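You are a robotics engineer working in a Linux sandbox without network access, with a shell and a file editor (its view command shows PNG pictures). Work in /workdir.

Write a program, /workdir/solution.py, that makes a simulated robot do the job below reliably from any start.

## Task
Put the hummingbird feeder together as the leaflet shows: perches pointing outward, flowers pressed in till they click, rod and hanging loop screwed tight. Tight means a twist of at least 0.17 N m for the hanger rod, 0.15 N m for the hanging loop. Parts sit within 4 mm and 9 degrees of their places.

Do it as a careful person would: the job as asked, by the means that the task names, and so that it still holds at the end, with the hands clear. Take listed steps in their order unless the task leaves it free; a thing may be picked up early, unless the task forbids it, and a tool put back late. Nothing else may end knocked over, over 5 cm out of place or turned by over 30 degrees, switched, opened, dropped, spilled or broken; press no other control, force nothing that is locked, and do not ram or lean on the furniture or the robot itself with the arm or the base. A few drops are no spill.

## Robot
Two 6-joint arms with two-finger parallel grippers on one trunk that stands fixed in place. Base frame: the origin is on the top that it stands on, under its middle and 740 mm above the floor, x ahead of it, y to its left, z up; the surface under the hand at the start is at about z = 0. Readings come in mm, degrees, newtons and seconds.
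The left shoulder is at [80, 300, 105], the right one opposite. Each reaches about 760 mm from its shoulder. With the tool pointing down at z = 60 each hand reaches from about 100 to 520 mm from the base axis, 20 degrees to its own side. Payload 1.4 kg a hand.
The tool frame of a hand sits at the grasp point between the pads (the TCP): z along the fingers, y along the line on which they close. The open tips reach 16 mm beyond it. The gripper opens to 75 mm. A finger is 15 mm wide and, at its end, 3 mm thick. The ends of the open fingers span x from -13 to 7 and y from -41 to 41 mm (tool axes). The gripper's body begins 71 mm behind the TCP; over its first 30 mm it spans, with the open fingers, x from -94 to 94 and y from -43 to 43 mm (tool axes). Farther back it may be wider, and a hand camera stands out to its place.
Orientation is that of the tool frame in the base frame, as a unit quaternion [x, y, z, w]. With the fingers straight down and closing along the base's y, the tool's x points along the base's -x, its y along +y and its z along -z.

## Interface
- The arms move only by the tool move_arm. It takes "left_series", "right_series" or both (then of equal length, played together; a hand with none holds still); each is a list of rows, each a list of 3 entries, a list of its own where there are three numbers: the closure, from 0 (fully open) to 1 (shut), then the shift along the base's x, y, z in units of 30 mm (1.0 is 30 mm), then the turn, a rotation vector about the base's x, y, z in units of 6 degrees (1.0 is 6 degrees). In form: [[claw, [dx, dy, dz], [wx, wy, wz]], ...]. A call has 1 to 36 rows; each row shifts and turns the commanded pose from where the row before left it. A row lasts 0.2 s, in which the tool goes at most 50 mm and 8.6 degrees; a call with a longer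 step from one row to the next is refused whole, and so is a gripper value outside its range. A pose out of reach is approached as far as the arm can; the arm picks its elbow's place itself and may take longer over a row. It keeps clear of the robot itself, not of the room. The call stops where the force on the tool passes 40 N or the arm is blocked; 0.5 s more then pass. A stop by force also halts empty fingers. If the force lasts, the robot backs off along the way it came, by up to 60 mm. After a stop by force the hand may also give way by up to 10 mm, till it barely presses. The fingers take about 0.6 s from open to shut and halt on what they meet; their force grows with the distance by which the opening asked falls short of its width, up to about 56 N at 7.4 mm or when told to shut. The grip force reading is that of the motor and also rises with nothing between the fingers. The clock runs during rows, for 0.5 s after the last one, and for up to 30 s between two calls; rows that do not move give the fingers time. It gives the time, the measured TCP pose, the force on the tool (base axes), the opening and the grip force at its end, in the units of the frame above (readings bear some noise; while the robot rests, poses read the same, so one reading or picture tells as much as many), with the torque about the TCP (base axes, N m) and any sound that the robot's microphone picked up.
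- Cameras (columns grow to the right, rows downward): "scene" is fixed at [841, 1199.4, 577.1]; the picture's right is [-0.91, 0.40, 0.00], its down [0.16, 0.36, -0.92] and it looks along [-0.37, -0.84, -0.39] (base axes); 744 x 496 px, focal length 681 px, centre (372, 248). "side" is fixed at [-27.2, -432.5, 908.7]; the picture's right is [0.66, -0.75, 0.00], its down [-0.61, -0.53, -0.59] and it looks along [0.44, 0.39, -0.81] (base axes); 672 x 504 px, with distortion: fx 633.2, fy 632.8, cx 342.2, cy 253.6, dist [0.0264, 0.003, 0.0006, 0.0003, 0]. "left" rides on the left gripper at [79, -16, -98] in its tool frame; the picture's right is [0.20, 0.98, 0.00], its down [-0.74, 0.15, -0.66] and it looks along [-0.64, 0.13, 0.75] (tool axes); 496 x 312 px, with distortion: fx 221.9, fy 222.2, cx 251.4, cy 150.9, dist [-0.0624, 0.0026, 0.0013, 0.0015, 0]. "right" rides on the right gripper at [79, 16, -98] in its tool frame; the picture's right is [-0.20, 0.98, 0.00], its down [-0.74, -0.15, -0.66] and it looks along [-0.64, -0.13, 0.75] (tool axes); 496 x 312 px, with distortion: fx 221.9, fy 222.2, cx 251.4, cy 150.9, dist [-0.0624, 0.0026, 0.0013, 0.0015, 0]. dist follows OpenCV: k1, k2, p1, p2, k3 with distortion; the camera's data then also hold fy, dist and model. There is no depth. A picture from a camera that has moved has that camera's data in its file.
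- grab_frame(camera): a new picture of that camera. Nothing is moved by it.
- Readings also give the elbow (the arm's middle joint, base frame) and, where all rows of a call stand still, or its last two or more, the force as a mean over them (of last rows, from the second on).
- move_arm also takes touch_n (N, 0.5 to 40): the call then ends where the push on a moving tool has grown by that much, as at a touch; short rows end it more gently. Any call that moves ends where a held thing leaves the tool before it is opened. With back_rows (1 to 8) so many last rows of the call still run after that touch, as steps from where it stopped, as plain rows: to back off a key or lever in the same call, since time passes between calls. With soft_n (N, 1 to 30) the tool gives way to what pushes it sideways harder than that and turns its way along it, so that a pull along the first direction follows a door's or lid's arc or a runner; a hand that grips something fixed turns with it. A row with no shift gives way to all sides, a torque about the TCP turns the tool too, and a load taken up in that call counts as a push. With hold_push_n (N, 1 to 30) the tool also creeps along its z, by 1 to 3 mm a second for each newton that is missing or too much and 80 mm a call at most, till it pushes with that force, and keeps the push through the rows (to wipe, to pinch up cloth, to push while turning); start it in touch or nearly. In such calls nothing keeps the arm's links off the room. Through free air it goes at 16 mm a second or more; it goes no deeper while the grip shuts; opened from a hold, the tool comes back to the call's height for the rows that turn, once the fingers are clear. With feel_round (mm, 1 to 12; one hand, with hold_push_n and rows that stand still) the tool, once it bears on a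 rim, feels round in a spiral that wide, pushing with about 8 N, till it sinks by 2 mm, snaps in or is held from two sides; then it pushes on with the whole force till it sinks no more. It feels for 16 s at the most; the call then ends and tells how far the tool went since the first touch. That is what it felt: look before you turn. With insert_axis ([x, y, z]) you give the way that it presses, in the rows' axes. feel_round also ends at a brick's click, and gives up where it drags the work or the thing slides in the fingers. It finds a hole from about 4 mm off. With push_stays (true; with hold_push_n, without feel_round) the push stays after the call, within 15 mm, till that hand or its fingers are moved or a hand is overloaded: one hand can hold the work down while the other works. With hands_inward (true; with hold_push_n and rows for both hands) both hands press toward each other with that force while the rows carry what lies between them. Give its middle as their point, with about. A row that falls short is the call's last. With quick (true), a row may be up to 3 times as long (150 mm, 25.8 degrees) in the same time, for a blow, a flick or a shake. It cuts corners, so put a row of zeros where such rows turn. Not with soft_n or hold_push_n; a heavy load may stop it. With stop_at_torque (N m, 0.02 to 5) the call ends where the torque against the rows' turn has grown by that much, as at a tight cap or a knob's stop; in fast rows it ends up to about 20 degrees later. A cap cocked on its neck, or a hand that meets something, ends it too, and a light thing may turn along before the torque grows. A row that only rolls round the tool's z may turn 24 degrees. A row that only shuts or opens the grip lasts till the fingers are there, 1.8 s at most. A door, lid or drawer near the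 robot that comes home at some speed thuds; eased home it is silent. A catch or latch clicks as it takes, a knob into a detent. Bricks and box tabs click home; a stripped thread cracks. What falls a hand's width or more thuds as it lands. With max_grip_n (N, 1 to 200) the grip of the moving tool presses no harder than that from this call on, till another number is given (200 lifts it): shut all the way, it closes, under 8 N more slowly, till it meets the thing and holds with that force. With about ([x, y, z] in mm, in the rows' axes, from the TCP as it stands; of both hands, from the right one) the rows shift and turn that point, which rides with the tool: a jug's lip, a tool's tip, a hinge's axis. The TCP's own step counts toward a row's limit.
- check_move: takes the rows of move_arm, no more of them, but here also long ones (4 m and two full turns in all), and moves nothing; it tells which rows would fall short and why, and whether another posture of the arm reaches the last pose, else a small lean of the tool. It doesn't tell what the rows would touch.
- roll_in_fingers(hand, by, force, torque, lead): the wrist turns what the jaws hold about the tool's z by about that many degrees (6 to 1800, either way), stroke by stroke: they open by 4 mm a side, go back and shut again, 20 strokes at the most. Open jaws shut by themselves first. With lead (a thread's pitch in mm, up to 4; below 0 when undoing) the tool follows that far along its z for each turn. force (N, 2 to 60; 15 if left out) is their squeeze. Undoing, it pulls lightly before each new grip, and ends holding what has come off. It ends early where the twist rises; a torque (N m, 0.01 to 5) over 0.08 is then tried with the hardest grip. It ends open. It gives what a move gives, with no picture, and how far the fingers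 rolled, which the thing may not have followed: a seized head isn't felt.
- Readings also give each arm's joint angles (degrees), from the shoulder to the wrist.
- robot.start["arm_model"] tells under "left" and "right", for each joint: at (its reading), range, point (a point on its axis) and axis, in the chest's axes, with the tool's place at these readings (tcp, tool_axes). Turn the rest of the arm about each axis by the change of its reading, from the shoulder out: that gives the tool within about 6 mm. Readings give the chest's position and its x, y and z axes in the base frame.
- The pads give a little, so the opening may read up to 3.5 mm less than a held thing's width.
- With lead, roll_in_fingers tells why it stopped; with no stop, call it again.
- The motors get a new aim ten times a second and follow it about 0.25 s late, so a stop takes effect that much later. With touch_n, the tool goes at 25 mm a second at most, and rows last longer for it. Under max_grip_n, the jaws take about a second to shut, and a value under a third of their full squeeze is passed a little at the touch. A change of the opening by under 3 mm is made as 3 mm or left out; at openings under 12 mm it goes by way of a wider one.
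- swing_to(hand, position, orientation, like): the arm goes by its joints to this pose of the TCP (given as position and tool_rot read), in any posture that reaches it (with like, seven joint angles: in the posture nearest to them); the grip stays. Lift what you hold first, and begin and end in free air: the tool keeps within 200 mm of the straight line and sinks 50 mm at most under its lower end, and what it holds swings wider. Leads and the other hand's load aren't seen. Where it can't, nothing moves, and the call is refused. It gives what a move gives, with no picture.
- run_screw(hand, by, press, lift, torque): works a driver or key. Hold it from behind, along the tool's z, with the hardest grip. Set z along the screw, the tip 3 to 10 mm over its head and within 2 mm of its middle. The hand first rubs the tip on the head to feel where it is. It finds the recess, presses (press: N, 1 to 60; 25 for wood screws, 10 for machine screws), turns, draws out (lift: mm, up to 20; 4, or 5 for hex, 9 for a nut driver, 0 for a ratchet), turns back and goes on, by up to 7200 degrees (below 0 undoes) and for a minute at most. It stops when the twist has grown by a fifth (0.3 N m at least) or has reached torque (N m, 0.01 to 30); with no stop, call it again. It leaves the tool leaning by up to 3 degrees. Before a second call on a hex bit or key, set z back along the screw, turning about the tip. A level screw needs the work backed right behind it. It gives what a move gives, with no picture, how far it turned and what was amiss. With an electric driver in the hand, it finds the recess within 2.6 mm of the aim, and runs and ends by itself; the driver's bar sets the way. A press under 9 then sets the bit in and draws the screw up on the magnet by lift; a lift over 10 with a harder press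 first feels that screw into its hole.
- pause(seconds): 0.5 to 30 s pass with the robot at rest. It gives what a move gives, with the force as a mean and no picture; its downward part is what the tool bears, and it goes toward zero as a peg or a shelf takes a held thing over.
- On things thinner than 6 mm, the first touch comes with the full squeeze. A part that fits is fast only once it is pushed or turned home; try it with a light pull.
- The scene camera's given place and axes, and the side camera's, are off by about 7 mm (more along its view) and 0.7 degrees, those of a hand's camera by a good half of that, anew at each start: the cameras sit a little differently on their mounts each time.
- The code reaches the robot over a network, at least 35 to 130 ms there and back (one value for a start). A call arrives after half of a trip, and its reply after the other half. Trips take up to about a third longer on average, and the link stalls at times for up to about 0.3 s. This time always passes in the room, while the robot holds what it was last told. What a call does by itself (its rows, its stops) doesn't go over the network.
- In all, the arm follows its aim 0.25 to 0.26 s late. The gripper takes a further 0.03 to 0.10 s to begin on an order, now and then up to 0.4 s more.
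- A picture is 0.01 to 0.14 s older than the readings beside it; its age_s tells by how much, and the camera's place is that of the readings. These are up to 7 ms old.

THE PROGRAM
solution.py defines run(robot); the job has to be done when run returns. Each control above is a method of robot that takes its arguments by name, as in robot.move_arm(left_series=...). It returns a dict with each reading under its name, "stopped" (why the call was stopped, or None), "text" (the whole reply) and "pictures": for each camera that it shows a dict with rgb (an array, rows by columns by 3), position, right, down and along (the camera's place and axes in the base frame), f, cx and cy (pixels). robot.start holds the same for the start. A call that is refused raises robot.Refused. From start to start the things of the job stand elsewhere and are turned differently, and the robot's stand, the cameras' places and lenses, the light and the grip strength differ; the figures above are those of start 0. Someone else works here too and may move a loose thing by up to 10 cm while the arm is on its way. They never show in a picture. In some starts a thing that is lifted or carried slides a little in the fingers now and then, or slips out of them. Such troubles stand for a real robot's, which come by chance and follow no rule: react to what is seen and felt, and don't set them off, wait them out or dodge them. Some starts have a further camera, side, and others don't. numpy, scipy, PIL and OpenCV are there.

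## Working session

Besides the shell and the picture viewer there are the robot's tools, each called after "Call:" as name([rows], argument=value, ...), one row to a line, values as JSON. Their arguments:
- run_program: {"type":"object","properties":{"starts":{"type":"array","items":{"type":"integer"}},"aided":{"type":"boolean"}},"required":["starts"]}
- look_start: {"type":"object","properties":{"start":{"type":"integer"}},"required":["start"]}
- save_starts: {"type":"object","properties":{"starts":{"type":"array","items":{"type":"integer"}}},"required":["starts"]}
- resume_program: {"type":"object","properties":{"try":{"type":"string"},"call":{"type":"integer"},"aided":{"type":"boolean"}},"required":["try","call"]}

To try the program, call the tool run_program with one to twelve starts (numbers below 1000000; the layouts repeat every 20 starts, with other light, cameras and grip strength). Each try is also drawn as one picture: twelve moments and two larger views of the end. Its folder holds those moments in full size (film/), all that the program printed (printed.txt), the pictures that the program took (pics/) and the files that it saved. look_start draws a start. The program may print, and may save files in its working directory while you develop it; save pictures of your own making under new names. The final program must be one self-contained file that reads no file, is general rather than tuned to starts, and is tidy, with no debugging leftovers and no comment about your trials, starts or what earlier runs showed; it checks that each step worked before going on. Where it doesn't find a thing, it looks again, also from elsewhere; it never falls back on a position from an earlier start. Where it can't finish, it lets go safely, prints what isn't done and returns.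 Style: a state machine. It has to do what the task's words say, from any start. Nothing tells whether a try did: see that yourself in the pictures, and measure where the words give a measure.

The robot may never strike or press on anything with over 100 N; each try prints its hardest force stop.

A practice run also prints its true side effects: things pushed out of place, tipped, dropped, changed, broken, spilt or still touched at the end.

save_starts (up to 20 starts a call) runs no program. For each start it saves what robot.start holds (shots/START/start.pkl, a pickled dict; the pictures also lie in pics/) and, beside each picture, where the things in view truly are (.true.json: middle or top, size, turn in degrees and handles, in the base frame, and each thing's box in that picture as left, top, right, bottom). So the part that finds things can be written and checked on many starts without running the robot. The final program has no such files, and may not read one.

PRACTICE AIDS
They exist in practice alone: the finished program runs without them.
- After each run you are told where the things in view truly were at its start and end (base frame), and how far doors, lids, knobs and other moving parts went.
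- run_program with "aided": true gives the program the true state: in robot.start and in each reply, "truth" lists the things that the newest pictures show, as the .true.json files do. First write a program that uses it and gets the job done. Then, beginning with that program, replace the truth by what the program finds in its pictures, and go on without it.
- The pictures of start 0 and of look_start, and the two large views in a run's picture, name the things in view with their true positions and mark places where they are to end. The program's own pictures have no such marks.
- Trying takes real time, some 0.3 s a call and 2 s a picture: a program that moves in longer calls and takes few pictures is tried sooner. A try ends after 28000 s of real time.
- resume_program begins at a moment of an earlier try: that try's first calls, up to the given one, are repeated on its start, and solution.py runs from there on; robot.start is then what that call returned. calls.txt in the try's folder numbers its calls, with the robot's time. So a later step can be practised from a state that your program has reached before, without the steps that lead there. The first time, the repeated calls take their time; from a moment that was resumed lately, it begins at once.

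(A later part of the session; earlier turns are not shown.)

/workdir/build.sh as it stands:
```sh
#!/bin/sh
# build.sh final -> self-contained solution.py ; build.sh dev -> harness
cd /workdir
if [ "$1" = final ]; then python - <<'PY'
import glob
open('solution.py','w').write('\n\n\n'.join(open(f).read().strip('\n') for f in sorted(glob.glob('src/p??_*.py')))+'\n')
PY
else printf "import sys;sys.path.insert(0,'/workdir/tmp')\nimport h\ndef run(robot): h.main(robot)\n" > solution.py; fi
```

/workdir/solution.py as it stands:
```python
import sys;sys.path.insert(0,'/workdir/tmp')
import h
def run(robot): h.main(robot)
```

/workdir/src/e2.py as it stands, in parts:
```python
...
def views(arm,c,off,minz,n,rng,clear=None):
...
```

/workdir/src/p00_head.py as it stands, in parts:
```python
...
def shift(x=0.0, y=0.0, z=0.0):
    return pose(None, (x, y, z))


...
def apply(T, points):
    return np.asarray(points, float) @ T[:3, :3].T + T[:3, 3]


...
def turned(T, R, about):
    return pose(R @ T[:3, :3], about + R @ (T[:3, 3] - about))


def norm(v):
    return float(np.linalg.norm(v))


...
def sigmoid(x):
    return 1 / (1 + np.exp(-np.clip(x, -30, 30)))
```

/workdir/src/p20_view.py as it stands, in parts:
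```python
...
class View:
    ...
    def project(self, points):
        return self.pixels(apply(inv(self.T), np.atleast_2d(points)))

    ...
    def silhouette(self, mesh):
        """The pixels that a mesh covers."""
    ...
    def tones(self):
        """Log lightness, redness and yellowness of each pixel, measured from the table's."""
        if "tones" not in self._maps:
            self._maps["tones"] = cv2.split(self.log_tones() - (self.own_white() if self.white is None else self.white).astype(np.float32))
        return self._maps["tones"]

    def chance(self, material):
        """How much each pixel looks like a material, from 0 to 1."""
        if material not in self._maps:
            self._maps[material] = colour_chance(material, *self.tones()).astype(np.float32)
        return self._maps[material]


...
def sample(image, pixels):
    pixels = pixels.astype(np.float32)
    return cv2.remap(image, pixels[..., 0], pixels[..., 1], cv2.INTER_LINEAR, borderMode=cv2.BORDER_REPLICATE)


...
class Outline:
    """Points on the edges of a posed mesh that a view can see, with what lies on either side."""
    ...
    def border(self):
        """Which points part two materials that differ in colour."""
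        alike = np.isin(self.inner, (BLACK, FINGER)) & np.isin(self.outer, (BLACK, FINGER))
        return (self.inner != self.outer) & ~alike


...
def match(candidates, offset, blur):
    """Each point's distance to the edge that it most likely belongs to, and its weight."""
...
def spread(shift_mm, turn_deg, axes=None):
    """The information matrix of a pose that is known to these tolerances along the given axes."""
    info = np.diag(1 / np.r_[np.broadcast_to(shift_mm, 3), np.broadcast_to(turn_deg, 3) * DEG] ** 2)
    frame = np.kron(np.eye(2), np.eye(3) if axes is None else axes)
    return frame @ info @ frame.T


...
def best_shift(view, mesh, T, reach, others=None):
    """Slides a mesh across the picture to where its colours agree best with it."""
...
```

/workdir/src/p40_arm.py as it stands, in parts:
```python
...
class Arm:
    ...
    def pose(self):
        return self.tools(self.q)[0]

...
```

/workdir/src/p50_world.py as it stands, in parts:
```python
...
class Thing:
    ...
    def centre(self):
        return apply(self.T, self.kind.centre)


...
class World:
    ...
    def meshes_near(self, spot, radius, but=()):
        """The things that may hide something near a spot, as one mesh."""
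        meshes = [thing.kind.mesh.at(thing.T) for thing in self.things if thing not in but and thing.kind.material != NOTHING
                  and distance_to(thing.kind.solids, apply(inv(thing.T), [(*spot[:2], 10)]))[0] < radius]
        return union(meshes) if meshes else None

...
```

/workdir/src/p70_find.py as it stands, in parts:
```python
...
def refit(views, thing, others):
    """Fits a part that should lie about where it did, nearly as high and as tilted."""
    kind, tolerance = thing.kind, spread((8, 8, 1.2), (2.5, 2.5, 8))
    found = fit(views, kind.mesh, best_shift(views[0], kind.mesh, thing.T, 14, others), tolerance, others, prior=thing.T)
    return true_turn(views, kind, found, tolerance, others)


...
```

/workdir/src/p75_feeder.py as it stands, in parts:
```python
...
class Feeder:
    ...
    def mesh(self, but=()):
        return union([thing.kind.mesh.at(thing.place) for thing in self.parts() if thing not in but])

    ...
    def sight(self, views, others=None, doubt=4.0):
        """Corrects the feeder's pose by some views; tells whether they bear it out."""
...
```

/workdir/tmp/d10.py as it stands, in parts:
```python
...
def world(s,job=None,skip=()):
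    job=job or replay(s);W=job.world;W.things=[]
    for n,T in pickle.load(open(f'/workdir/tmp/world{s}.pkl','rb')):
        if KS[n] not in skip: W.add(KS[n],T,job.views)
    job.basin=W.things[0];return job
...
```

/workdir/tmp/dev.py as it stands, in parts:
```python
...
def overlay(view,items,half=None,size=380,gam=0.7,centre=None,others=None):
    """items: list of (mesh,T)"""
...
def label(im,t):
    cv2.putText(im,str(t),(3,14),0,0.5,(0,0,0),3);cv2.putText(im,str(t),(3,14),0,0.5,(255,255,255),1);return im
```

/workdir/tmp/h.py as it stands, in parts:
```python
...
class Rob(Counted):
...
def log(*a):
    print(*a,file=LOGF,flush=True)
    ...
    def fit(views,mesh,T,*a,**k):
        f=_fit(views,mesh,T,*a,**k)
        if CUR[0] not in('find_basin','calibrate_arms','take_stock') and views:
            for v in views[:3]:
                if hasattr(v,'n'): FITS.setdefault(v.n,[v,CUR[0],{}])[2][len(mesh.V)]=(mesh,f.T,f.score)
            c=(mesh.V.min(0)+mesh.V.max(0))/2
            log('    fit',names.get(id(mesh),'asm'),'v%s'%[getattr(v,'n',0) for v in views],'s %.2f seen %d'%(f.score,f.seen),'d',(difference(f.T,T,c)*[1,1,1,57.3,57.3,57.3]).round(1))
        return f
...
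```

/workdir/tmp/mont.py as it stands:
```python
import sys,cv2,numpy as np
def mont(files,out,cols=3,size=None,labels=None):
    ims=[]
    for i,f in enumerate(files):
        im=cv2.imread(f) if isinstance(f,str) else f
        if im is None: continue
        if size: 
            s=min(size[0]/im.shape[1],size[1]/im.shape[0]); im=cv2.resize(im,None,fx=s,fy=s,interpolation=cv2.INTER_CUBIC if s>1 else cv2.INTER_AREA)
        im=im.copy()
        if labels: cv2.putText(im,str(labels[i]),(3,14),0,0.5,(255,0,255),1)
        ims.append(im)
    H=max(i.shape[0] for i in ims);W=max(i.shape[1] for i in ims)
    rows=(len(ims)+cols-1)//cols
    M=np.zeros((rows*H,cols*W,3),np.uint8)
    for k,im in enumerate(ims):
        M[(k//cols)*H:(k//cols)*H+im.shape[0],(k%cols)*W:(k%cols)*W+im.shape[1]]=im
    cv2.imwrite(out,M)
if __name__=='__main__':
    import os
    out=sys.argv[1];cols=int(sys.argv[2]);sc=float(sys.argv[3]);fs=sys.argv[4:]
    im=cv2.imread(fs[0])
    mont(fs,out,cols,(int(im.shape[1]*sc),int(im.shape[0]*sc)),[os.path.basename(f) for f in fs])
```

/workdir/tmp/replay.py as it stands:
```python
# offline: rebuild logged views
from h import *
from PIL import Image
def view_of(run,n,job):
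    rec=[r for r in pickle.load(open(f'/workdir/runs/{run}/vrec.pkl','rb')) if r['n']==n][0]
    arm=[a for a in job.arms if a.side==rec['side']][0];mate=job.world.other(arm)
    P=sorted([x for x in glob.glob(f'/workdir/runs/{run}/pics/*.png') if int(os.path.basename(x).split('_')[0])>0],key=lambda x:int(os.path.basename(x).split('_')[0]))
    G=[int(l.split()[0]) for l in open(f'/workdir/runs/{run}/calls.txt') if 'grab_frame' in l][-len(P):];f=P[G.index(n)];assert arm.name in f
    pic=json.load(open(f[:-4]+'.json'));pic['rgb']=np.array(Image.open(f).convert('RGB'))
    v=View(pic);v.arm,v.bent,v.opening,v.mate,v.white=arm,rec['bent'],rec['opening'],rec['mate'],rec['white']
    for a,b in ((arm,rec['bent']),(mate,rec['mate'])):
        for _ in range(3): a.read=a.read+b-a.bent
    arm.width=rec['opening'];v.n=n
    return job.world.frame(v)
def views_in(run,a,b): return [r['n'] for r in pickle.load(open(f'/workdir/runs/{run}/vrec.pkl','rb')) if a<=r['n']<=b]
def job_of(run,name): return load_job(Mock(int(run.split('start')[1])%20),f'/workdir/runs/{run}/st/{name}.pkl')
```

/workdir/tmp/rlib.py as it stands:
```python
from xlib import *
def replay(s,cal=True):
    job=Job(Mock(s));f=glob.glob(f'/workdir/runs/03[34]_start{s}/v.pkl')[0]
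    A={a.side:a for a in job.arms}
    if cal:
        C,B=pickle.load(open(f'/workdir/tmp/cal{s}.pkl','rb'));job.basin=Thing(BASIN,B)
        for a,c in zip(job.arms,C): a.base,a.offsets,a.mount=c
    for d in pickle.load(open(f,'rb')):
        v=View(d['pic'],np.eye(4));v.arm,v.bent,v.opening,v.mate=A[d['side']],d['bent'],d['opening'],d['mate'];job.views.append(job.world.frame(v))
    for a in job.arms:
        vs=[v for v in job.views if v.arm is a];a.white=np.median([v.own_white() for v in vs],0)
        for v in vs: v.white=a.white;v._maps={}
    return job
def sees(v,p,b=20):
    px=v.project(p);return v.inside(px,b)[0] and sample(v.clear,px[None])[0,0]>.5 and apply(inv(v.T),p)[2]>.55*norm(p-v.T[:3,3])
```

```bash
cd /workdir/tmp && cat crop.py && python crop.py 052_start42:700 052_start42:713 052_start42:735 052_start42:742 052_start42:760 052_start42:764 052_start42:766 052_start42:768 052_start63:751
```

```text
# crop.py RUN:n ... -> tmp/o.png, the middle of hand pictures, enlarged
import sys,glob,os,cv2,numpy as np
L=[]
for a in sys.argv[1:]:
    run,n=a.split(':');n=int(n)
    P=sorted([x for x in glob.glob(f'/workdir/runs/{run}/pics/*.png') if int(os.path.basename(x).split('_')[0])>0],key=lambda x:int(os.path.basename(x).split('_')[0]))
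    G=[int(l.split()[0]) for l in open(f'/workdir/runs/{run}/calls.txt') if 'grab_frame' in l][-len(P):]
    im=cv2.imread(P[G.index(n)])[70:230,170:330];im=cv2.resize(im,(360,360),interpolation=cv2.INTER_CUBIC);cv2.putText(im,a,(4,14),0,.5,(0,0,255),1);L.append(im)
c=min(len(L),4)
while len(L)%c: L.append(0*L[0])
cv2.imwrite('/workdir/tmp/o.png',np.vstack([np.hstack(L[i:i+c]) for i in range(0,len(L),c)]))
```

View /workdir/tmp/o.png

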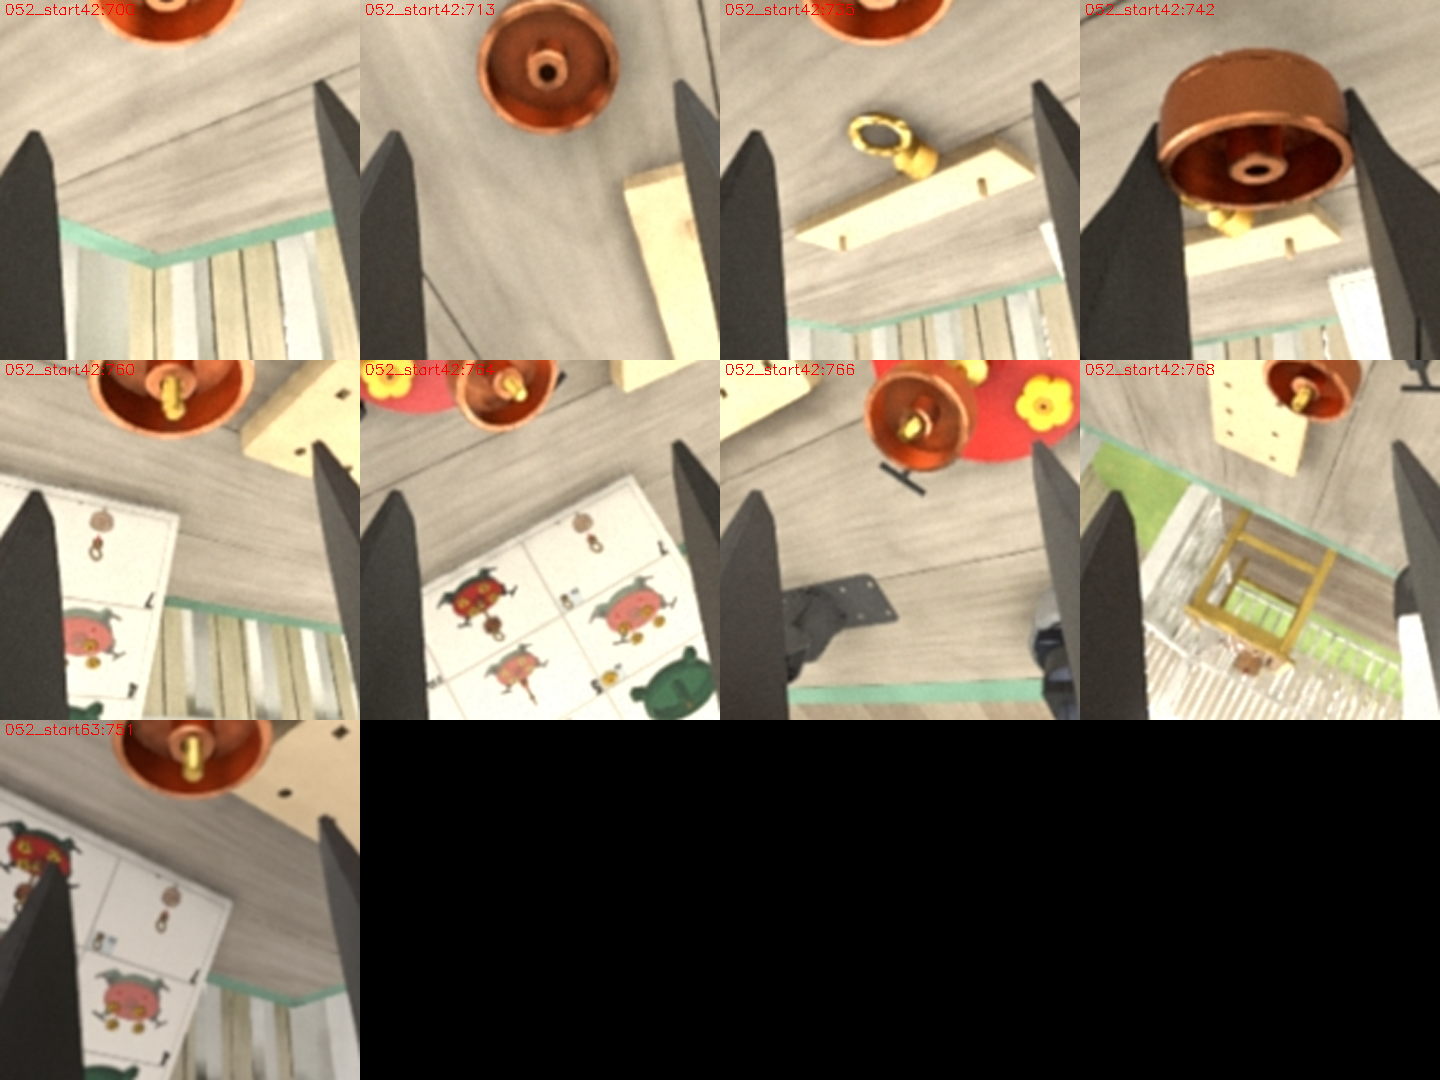

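```bash
cd /workdir/tmp && cat > s12.py <<'EOF'
from replay import *
L=[]
for run,name,n in [('052_start42','696_approach',700),('052_start42','710_approach',713),('052_start42','759_check_part',760),('052_start42','759_check_part',766),('052_start63','750_check_part',751)]:
    job=job_of(run,name);v=view_of(run,n,job);t=job.world.all(MOAT)[0]
    T=t.T if t.T[2,2]>0 else pose(None,(t.centre[0],t.centre[1],0))
    others=job.feeder.mesh([t]).at(job.feeder.T) if t.place is not None else None
    f=fit([v],MOAT.mesh,best_shift(v,MOAT.mesh,T,10,others),spread(3,3),others);c=v.project(apply(f.T,MOAT.centre))[0]
    a=overlay(v,[(MOAT.mesh,f.T)],half=55,size=300,centre=c,gam=1,others=others)
    w=copy.copy(v);w.rgb=np.dstack([v.chance(COPPER)*255]*3);b=overlay(w,[(MOAT.mesh,f.T)],half=55,size=300,centre=c,gam=1,others=others)
    w.rgb=np.dstack([np.clip(x*k+o,0,255) for x,k,o in zip(v.tones(),(100,400,400),(160,0,0))]);d=overlay(w,[(FLOWER.mesh,shift(z=-999)@f.T)],half=55,size=300,centre=c,gam=1)
    w.rgb=v.rgb;e=overlay(w,[(FLOWER.mesh,shift(z=-999)@f.T)],half=55,size=300,centre=c,gam=1)
    L.append(np.vstack([label(e,'%d s%.2f d%.2f'%(n,f.score,f.detail)),a,b]))
    o=Outline(v,MOAT.mesh,f.T,others);r=o.border()&(o.inner==COPPER)
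    for k in (1,2,3,5): print(n,k,[np.percentile(sample(x,(o.pixel-k*o.normal)[r][None])[0],[10,50,90]).round(2) for x in v.tones()])
cv2.imwrite('o.png',np.hstack(L))
EOF
python s12.py
```

```text
700 1 [array([-0.72, -0.45, -0.05]), array([0.15, 0.23, 0.51]), array([0.09, 0.19, 0.36])]
700 2 [array([-0.87, -0.61, -0.04]), array([0.17, 0.32, 0.77]), array([0.17, 0.25, 0.68])]
700 3 [array([-1.08, -0.67, -0.06]), array([0.2 , 0.41, 0.91]), array([0.22, 0.32, 0.88])]
700 5 [array([-1.2 , -0.78, -0.2 ]), array([0.34, 0.47, 1.  ]), array([0.28, 0.4 , 1.05])]
713 1 [array([-0.63, -0.48, -0.25]), array([0.22, 0.29, 0.35]), array([0.12, 0.19, 0.25])]
713 2 [array([-0.71, -0.52, -0.24]), array([0.29, 0.35, 0.43]), array([0.18, 0.24, 0.31])]
713 3 [array([-0.85, -0.57, -0.39]), array([0.3 , 0.41, 0.56]), array([0.22, 0.3 , 0.4 ])]
713 5 [array([-1.57, -1.14, -0.22]), array([0.28, 0.58, 0.91]), array([0.23, 0.47, 0.82])]
760 1 [array([-0.72, -0.18,  0.  ]), array([0.13, 0.25, 0.61]), array([0.11, 0.18, 0.28])]
760 2 [array([-0.78, -0.29,  0.01]), array([0.12, 0.34, 0.58]), array([0.19, 0.23, 0.38])]
760 3 [array([-0.86, -0.53, -0.03]), array([0.17, 0.48, 0.58]), array([0.22, 0.31, 0.46])]
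760 5 [array([-1.63, -0.8 , -0.41]), array([0.33, 0.55, 0.94]), array([0.28, 0.44, 0.92])]
766 1 [array([-0.63, -0.5 , -0.24]), array([0.29, 0.49, 0.74]), array([0.18, 0.25, 0.52])]
766 2 [array([-0.71, -0.58, -0.37]), array([0.43, 0.5 , 0.67]), array([0.29, 0.34, 0.5 ])]
766 3 [array([-0.86, -0.63, -0.45]), array([0.44, 0.62, 0.74]), array([0.32, 0.44, 0.57])]
766 5 [array([-1.14, -0.79, -0.49]), array([0.43, 0.7 , 0.89]), array([0.37, 0.53, 0.76])]
751 1 [array([-0.71, -0.29, -0.12]), array([0.26, 0.32, 0.68]), array([0.16, 0.23, 0.31])]
751 2 [array([-0.75, -0.41, -0.19]), array([0.35, 0.39, 0.65]), array([0.24, 0.28, 0.42])]
751 3 [array([-0.78, -0.66, -0.22]), array([0.37, 0.51, 0.64]), array([0.28, 0.37, 0.47])]
751 5 [array([-1.46, -0.8 , -0.45]), array([0.44, 0.63, 0.99]), array([0.34, 0.49, 0.89])]
```

View /workdir/tmp/o.png

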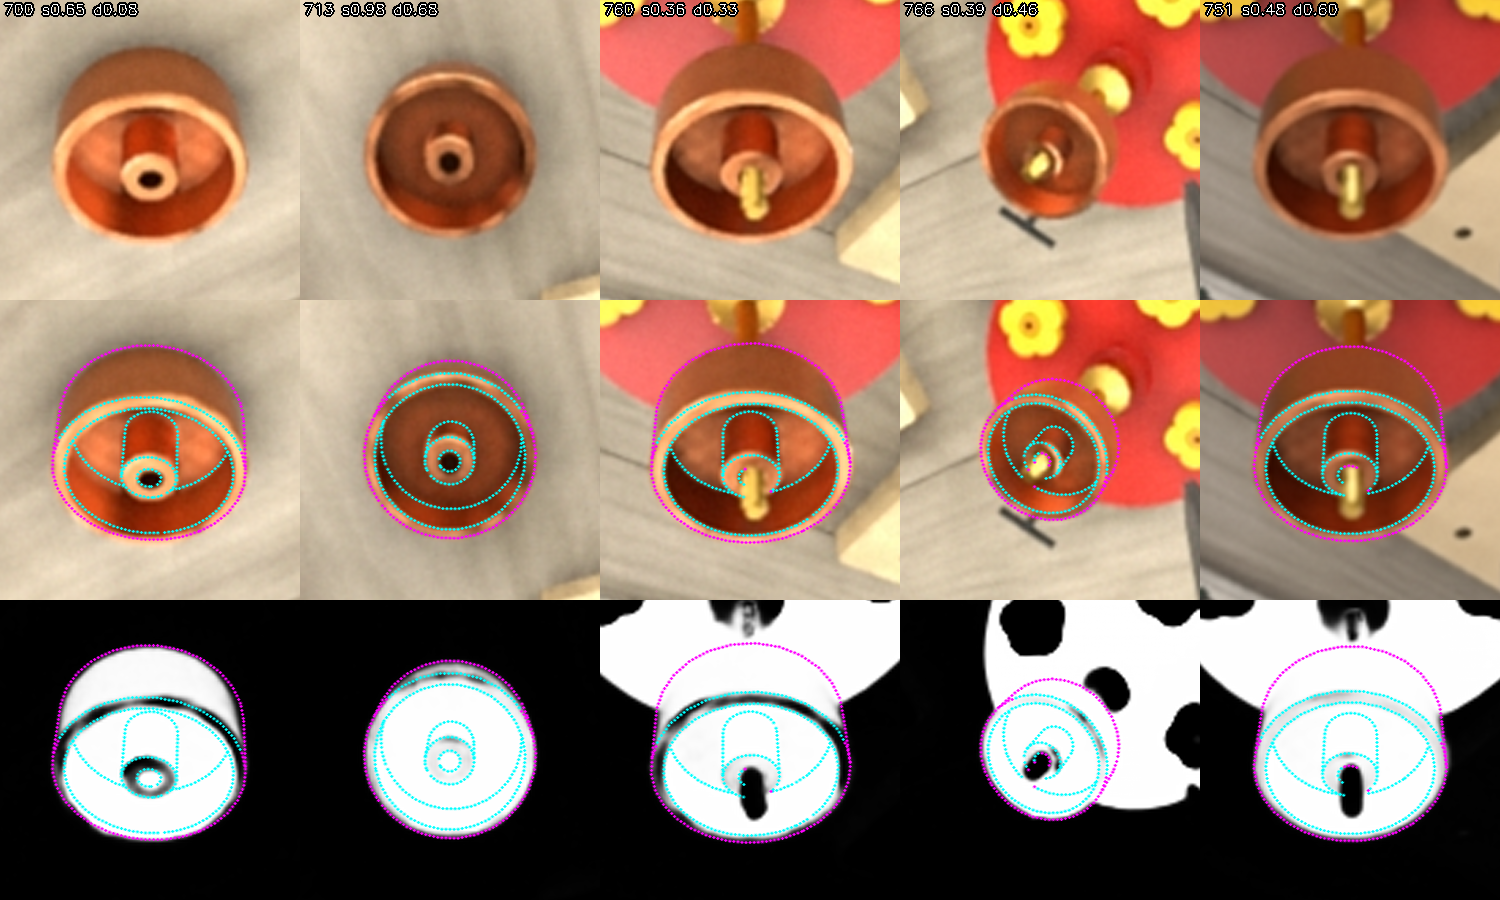

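```bash
cd /workdir/tmp && cat > s13.py <<'EOF'
import glob,re,collections,numpy as np
np.set_printoptions(precision=2,suppress=True,linewidth=200)
D=collections.defaultdict(list)
import sys
for f in sorted(sum([glob.glob(f'/workdir/runs/{r}_start*/log.txt') for r in sys.argv[1:]],[])):
    st=''
    for l in open(f):
        if l[0]!=' ': st=l.split()[0];continue
        m=re.match(r'\s+fit (\w+) v\[([\d, ]+)\] s ([\d.]+) seen (\d+) d \[(.*)\]',l)
        if m and st in('check_part','inspect','approach','grasp'): D[st,m[1]].append([float(m[3]),np.linalg.norm(np.array(m[5].split(),float)[:3]),np.linalg.norm(np.array(m[5].split(),float)[3:5])])
for k in sorted(D):
    A=np.array(D[k]);print(k,len(A),'score low',np.sort(A[:,0])[:8],'med %.2f'%np.median(A[:,0]),*(['shift',np.sort(A[:,1])[-3:],'tilt',np.sort(A[:,2])[-3:]] if k[0][0] in 'ci' else []))
EOF
python s13.py 048 049 052; cat d8.py; ls *.pkl | head -50 | tr '\n' ' '
```

```text
('approach', 'asm') 20 score low [0.   0.04 0.84 0.84 0.88 0.89 0.9  0.9 ] med 0.91
('approach', 'cover') 18 score low [0.92 0.93 0.94 0.94 0.95 0.95 0.96 0.96] med 0.97
('approach', 'flower') 84 score low [0.   0.06 0.78 0.79 0.82 0.83 0.83 0.83] med 0.87
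('approach', 'loop') 26 score low [0.77 0.88 0.88 0.89 0.89 0.9  0.9  0.91] med 0.94
('approach', 'moat') 19 score low [0.57 0.71 0.77 0.8  0.8  0.81 0.81 0.84] med 0.86
('approach', 'perch') 102 score low [0.17 0.6  0.84 0.88 0.9  0.94 0.94 0.94] med 0.98
('approach', 'rod') 19 score low [0.64 0.77 0.87 0.88 0.88 0.89 0.9  0.91] med 0.91
('check_part', 'asm') 220 score low [0.56 0.57 0.59 0.61 0.63 0.64 0.64 0.65] med 0.85 shift [3.76 3.89 4.08] tilt [1.32 1.41 1.8 ]
('check_part', 'cover') 17 score low [0.98 0.99 0.99 0.99 0.99 0.99 0.99 0.99] med 0.99 shift [0.55 0.55 0.62] tilt [0.32 0.41 0.45]
('check_part', 'flower') 69 score low [0.67 0.71 0.72 0.72 0.74 0.74 0.74 0.74] med 0.84 shift [3.04 3.22 4.26] tilt [2.52 6.5  6.86]
('check_part', 'loop') 22 score low [0.56 0.66 0.68 0.69 0.7  0.72 0.73 0.73] med 0.78 shift [4.13 4.24 4.88] tilt [1.66 2.24 2.66]
('check_part', 'moat') 21 score low [0.21 0.38 0.43 0.49 0.5  0.54 0.56 0.6 ] med 0.66 shift [1.39 1.63 1.93] tilt [1.56 1.71 7.15]
('check_part', 'perch') 72 score low [0.84 0.86 0.87 0.87 0.9  0.91 0.91 0.91] med 0.96 shift [2.58 3.02 3.44] tilt [6.44 8.32 8.49]
('check_part', 'rod') 17 score low [0.62 0.68 0.68 0.68 0.69 0.69 0.7  0.7 ] med 0.71 shift [1.96 2.09 2.78] tilt [1.14 1.2  1.25]
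('grasp', 'asm') 19 score low [0.55 0.55 0.74 0.76 0.79 0.79 0.81 0.82] med 0.84
('grasp', 'basin') 23 score low [0.17 0.21 0.28 0.67 0.67 0.71 0.71 0.72] med 0.80
('grasp', 'cover') 35 score low [0.94 0.94 0.95 0.95 0.96 0.96 0.96 0.96] med 0.97
('grasp', 'flower') 181 score low [0.22 0.26 0.37 0.44 0.53 0.56 0.56 0.57] med 0.85
('grasp', 'loop') 62 score low [0.12 0.2  0.24 0.25 0.25 0.34 0.39 0.4 ] med 0.83
('grasp', 'moat') 36 score low [0.62 0.7  0.73 0.77 0.78 0.78 0.79 0.79] med 0.87
('grasp', 'perch') 193 score low [0.72 0.73 0.75 0.8  0.82 0.83 0.84 0.85] med 0.98
('grasp', 'rod') 36 score low [0.76 0.81 0.84 0.87 0.87 0.87 0.88 0.9 ] med 0.94
('inspect', 'asm') 26 score low [0.53 0.54 0.57 0.58 0.61 0.61 0.63 0.67] med 0.72 shift [2.38 2.55 2.65] tilt [0.32 0.4  0.67]
('inspect', 'flower') 64 score low [0.55 0.55 0.62 0.63 0.63 0.65 0.66 0.66] med 0.82 shift [3.29 3.59 5.06] tilt [6.3  8.72 9.81]
('inspect', 'perch') 65 score low [0.58 0.69 0.7  0.71 0.71 0.72 0.75 0.76] med 0.87 shift [4.38 7.18 7.8 ] tilt [4.83 5.19 5.77]
from rlib import *
def furnish(job):
    W=job.world;W.things=[job.basin]
    for v in job.views: v.explain(BASIN.mesh.at(job.basin.T))
    for k,p,tu in FURNISHINGS:
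        sc,T=find_furnishing(job.views,k,p,tu)
        f=fit(best_views(job.views,apply(T,k.centre*[1,1,.3]),8),k.mesh,T,spread((6,6,.01),(.01,.01,3)),reach=8)
        W.things.append(Thing(k,f.T))
        for v in job.views: v.explain(k.mesh.at(f.T))
def terr(s,k,T):
    L=[t for t in layout(s) if KN.get(t['name']) is k];c=apply(T,TC[k.name]);t=min(L,key=lambda t:norm(c-t['centre']))
    return '%.0fmm t%.0f/%.0f'%(norm(c-t['centre']),np.arccos(np.clip(T[2,2],-1,1))/DEG,t['tilt'])
if __name__=='__main__':
  _loc=locate;LOG=[]
  import dev
  def locate(*a):
    f=_loc(*a);LOG.append(f);return f
  dev.locate=locate
  for s in map(int,sys.argv[1:]):
    job=replay(s);furnish(job);W=job.world;t0=time.time();bad=[];low=[];tries=0
    for k,n in ((COVER,1),(FLOWER,4),(MOAT,1),(ROD,1),(LOOP,1),(PERCH,4)):
        LOG.clear();R=find_parts(W,job.views,k,n);tries+=len(LOG)-n
        L=[t for t in layout(s) if KN.get(t['name']) is k];ok=True
        for t in L:
            r=min(R,key=lambda r:norm(apply(r.T,TC[k.name])-t['centre'])) if R else None
            if r is None or norm(apply(r.T,TC[k.name])-t['centre'])>5.5 or abs(np.arccos(np.clip(r.T[2,2],-1,1))/DEG-t['tilt'])>8: ok=False
        if not ok: bad.append(k.name+': '+' | '.join('s%.2f d%.2f f%.2f %s'%(f.score,f.detail,f.fill,terr(s,k,f.T)) for f in LOG if f.T is not None))
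        low+=[(f.score,k.name) for f in LOG if any(f.T is r.T for r in R)]
    pickle.dump([(t.kind.name,t.T) for t in W.things],open(f'world{s}.pkl','wb'))
    print(s,'%.0fs'%(time.time()-t0),'extra',tries,'low %.2f %s'%min(low),*['\n    '+b for b in bad],flush=True)
ba_init.pkl ba_out.pkl c1.pkl cal0.pkl cal1.pkl cal10.pkl cal11.pkl cal12.pkl cal13.pkl cal14.pkl cal15.pkl cal16.pkl cal17.pkl cal18.pkl cal19.pkl cal2.pkl cal3.pkl cal4.pkl cal5.pkl cal6.pkl cal7.pkl cal8.pkl cal9.pkl k1.pkl k7.pkl k9.pkl l3x.pkl r4x.pkl st_c1.pkl st_cal6.pkl st_f1.pkl st_f2.pkl st_l1.pkl st_l2.pkl st_l3.pkl st_m1.pkl st_m2.pkl st_m3.pkl st_p1.pkl st_p2.pkl st_r1.pkl st_r2.pkl st_r3.pkl st_r4.pkl world0.pkl world1.pkl world10.pkl world11.pkl world12.pkl world13.pkl 
```

```bash
cd /workdir/tmp && cat > s14.py <<'EOF'
from replay import *
import dev,re
old=dev.colour_chance
def variant(a,b):
    def new(material,light,red,yellow):
        if material==COPPER:
            return sigmoid((red+a*np.clip(light+0.7,0,0.7)-b)/0.04)*sigmoid((red-0.45*yellow)/0.04)*sigmoid((yellow-0.2*red)/0.04)
        return old(material,light,red,yellow)
    return new
V={'old':old,'a.2':variant(.2,.26),'a.2b.24':variant(.2,.24),'a.15b.2':variant(.15,.2)}
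R={k:[] for k in V};M={k:[] for k in V};W={k:[] for k in V}
for d in sorted(glob.glob('/workdir/runs/04[89]_start*')+glob.glob('/workdir/runs/052_start*')):
    run=os.path.basename(d);st=None
    for l in open(d+'/log.txt'):
        if l[0]!=' ': w=l.split();st=w[2]+'_'+w[0];continue
        m=re.match(r'\s+fit moat v\[([\d, ]+)\]',l)
        if m and st.split('_',1)[1] in('approach','check_part'):
            job=job_of(run,st);t=job.world.all(MOAT)[0];views=[view_of(run,int(n),job) for n in m[1].split(',')]
            for k,fn in V.items():
                dev.colour_chance=fn
                for v in views: v._maps={}
                if t.place is not None:
                    job.feeder.sight(views);f=fit(views,MOAT.mesh,t.T,spread(2,5),job.feeder.mesh([t]).at(job.feeder.T));M[k].append(f.score)
                else:
                    c=t.centre;t.T=t.T if t.T[2,2]>0 else pose(None,(c[0],c[1],0));oth=job.world.meshes_near(t.centre,50,[t])
                    f=refit(views,t,oth);g=fit(views,MOAT.mesh,turned(f.T,rx(np.pi),apply(f.T,MOAT.centre)),spread(3,3),oth,reach=4)
                    R[k].append((f.score,f.detail,f.score+2*f.detail-g.score-2*g.detail))
                    v=views[0];m_=np.zeros_like(v.clear)
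                    for kind in(TRAY,BOARD):
                        for x in job.world.all(kind): m_=np.maximum(m_,cv2.erode(v.silhouette(kind.mesh.at(x.T)),np.ones((5,5),np.uint8)))
                    m_=m_*v.clear*(1-v.silhouette(MOAT.mesh.at(f.T)))
                    if m_.sum()>200: W[k].append((v.chance(COPPER)*m_).sum()/m_.sum())
for k in V:
    A=np.array(R[k]);print(k,'\n table score',np.sort(A[:,0])[:8],'detail',np.sort(A[:,1])[:6],'\n flip margin',np.sort(A[:,2])[:8],'\n mounted',np.sort(M[k])[:10],'\n wood',np.sort(W[k])[-6:])
EOF
time python s14.py
```

```text
old 
 table score [0.57 0.71 0.77 0.8  0.8  0.81 0.81 0.84] detail [0.21 0.25 0.31 0.32 0.37 0.49] 
 flip margin [0.2  0.36 0.44 0.5  0.6  0.61 0.62 0.64] 
 mounted [0.21 0.38 0.43 0.49 0.49 0.54 0.56 0.6  0.63 0.64] 
 wood [0.01 0.01 0.01 0.01 0.01 0.01]
a.2 
 table score [0.7  0.73 0.76 0.79 0.81 0.84 0.86 0.86] detail [0.57 0.63 0.65 0.66 0.67 0.69] 
 flip margin [0.55 0.71 0.83 0.84 0.84 0.87 0.91 0.95] 
 mounted [0.61 0.65 0.72 0.78 0.78 0.78 0.8  0.8  0.82 0.82] 
 wood [0.06 0.07 0.08 0.08 0.09 0.1 ]
a.2b.24 
 table score [0.72 0.73 0.73 0.78 0.81 0.81 0.84 0.86] detail [0.58 0.65 0.66 0.67 0.68 0.71] 
 flip margin [0.56 0.77 0.83 0.84 0.87 0.9  0.93 0.94] 
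 mounted [0.61 0.64 0.7  0.78 0.78 0.79 0.79 0.8  0.8  0.81] 
 wood [0.09 0.1  0.12 0.12 0.14 0.14]
a.15b.2 
 table score [0.72 0.73 0.73 0.76 0.81 0.81 0.85 0.85] detail [0.59 0.66 0.67 0.68 0.69 0.72] 
 flip margin [0.57 0.79 0.85 0.86 0.88 0.91 0.95 1.  ] 
 mounted [0.61 0.64 0.68 0.77 0.78 0.78 0.8  0.8  0.8  0.81] 
 wood [0.1  0.11 0.13 0.13 0.15 0.15]
real	0m12.927s
user	0m23.267s
sys	0m2.084s
```

```bash
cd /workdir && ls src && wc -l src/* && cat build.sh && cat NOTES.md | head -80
```

```text
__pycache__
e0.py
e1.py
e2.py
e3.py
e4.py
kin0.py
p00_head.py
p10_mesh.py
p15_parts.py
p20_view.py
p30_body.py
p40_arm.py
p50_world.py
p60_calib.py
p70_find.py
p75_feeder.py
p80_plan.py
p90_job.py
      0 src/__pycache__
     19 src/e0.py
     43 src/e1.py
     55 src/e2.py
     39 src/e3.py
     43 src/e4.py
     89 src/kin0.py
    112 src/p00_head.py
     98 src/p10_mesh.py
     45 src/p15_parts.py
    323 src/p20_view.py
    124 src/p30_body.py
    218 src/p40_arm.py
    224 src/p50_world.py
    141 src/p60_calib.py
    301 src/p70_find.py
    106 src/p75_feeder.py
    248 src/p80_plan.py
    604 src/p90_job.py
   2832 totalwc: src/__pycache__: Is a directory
```

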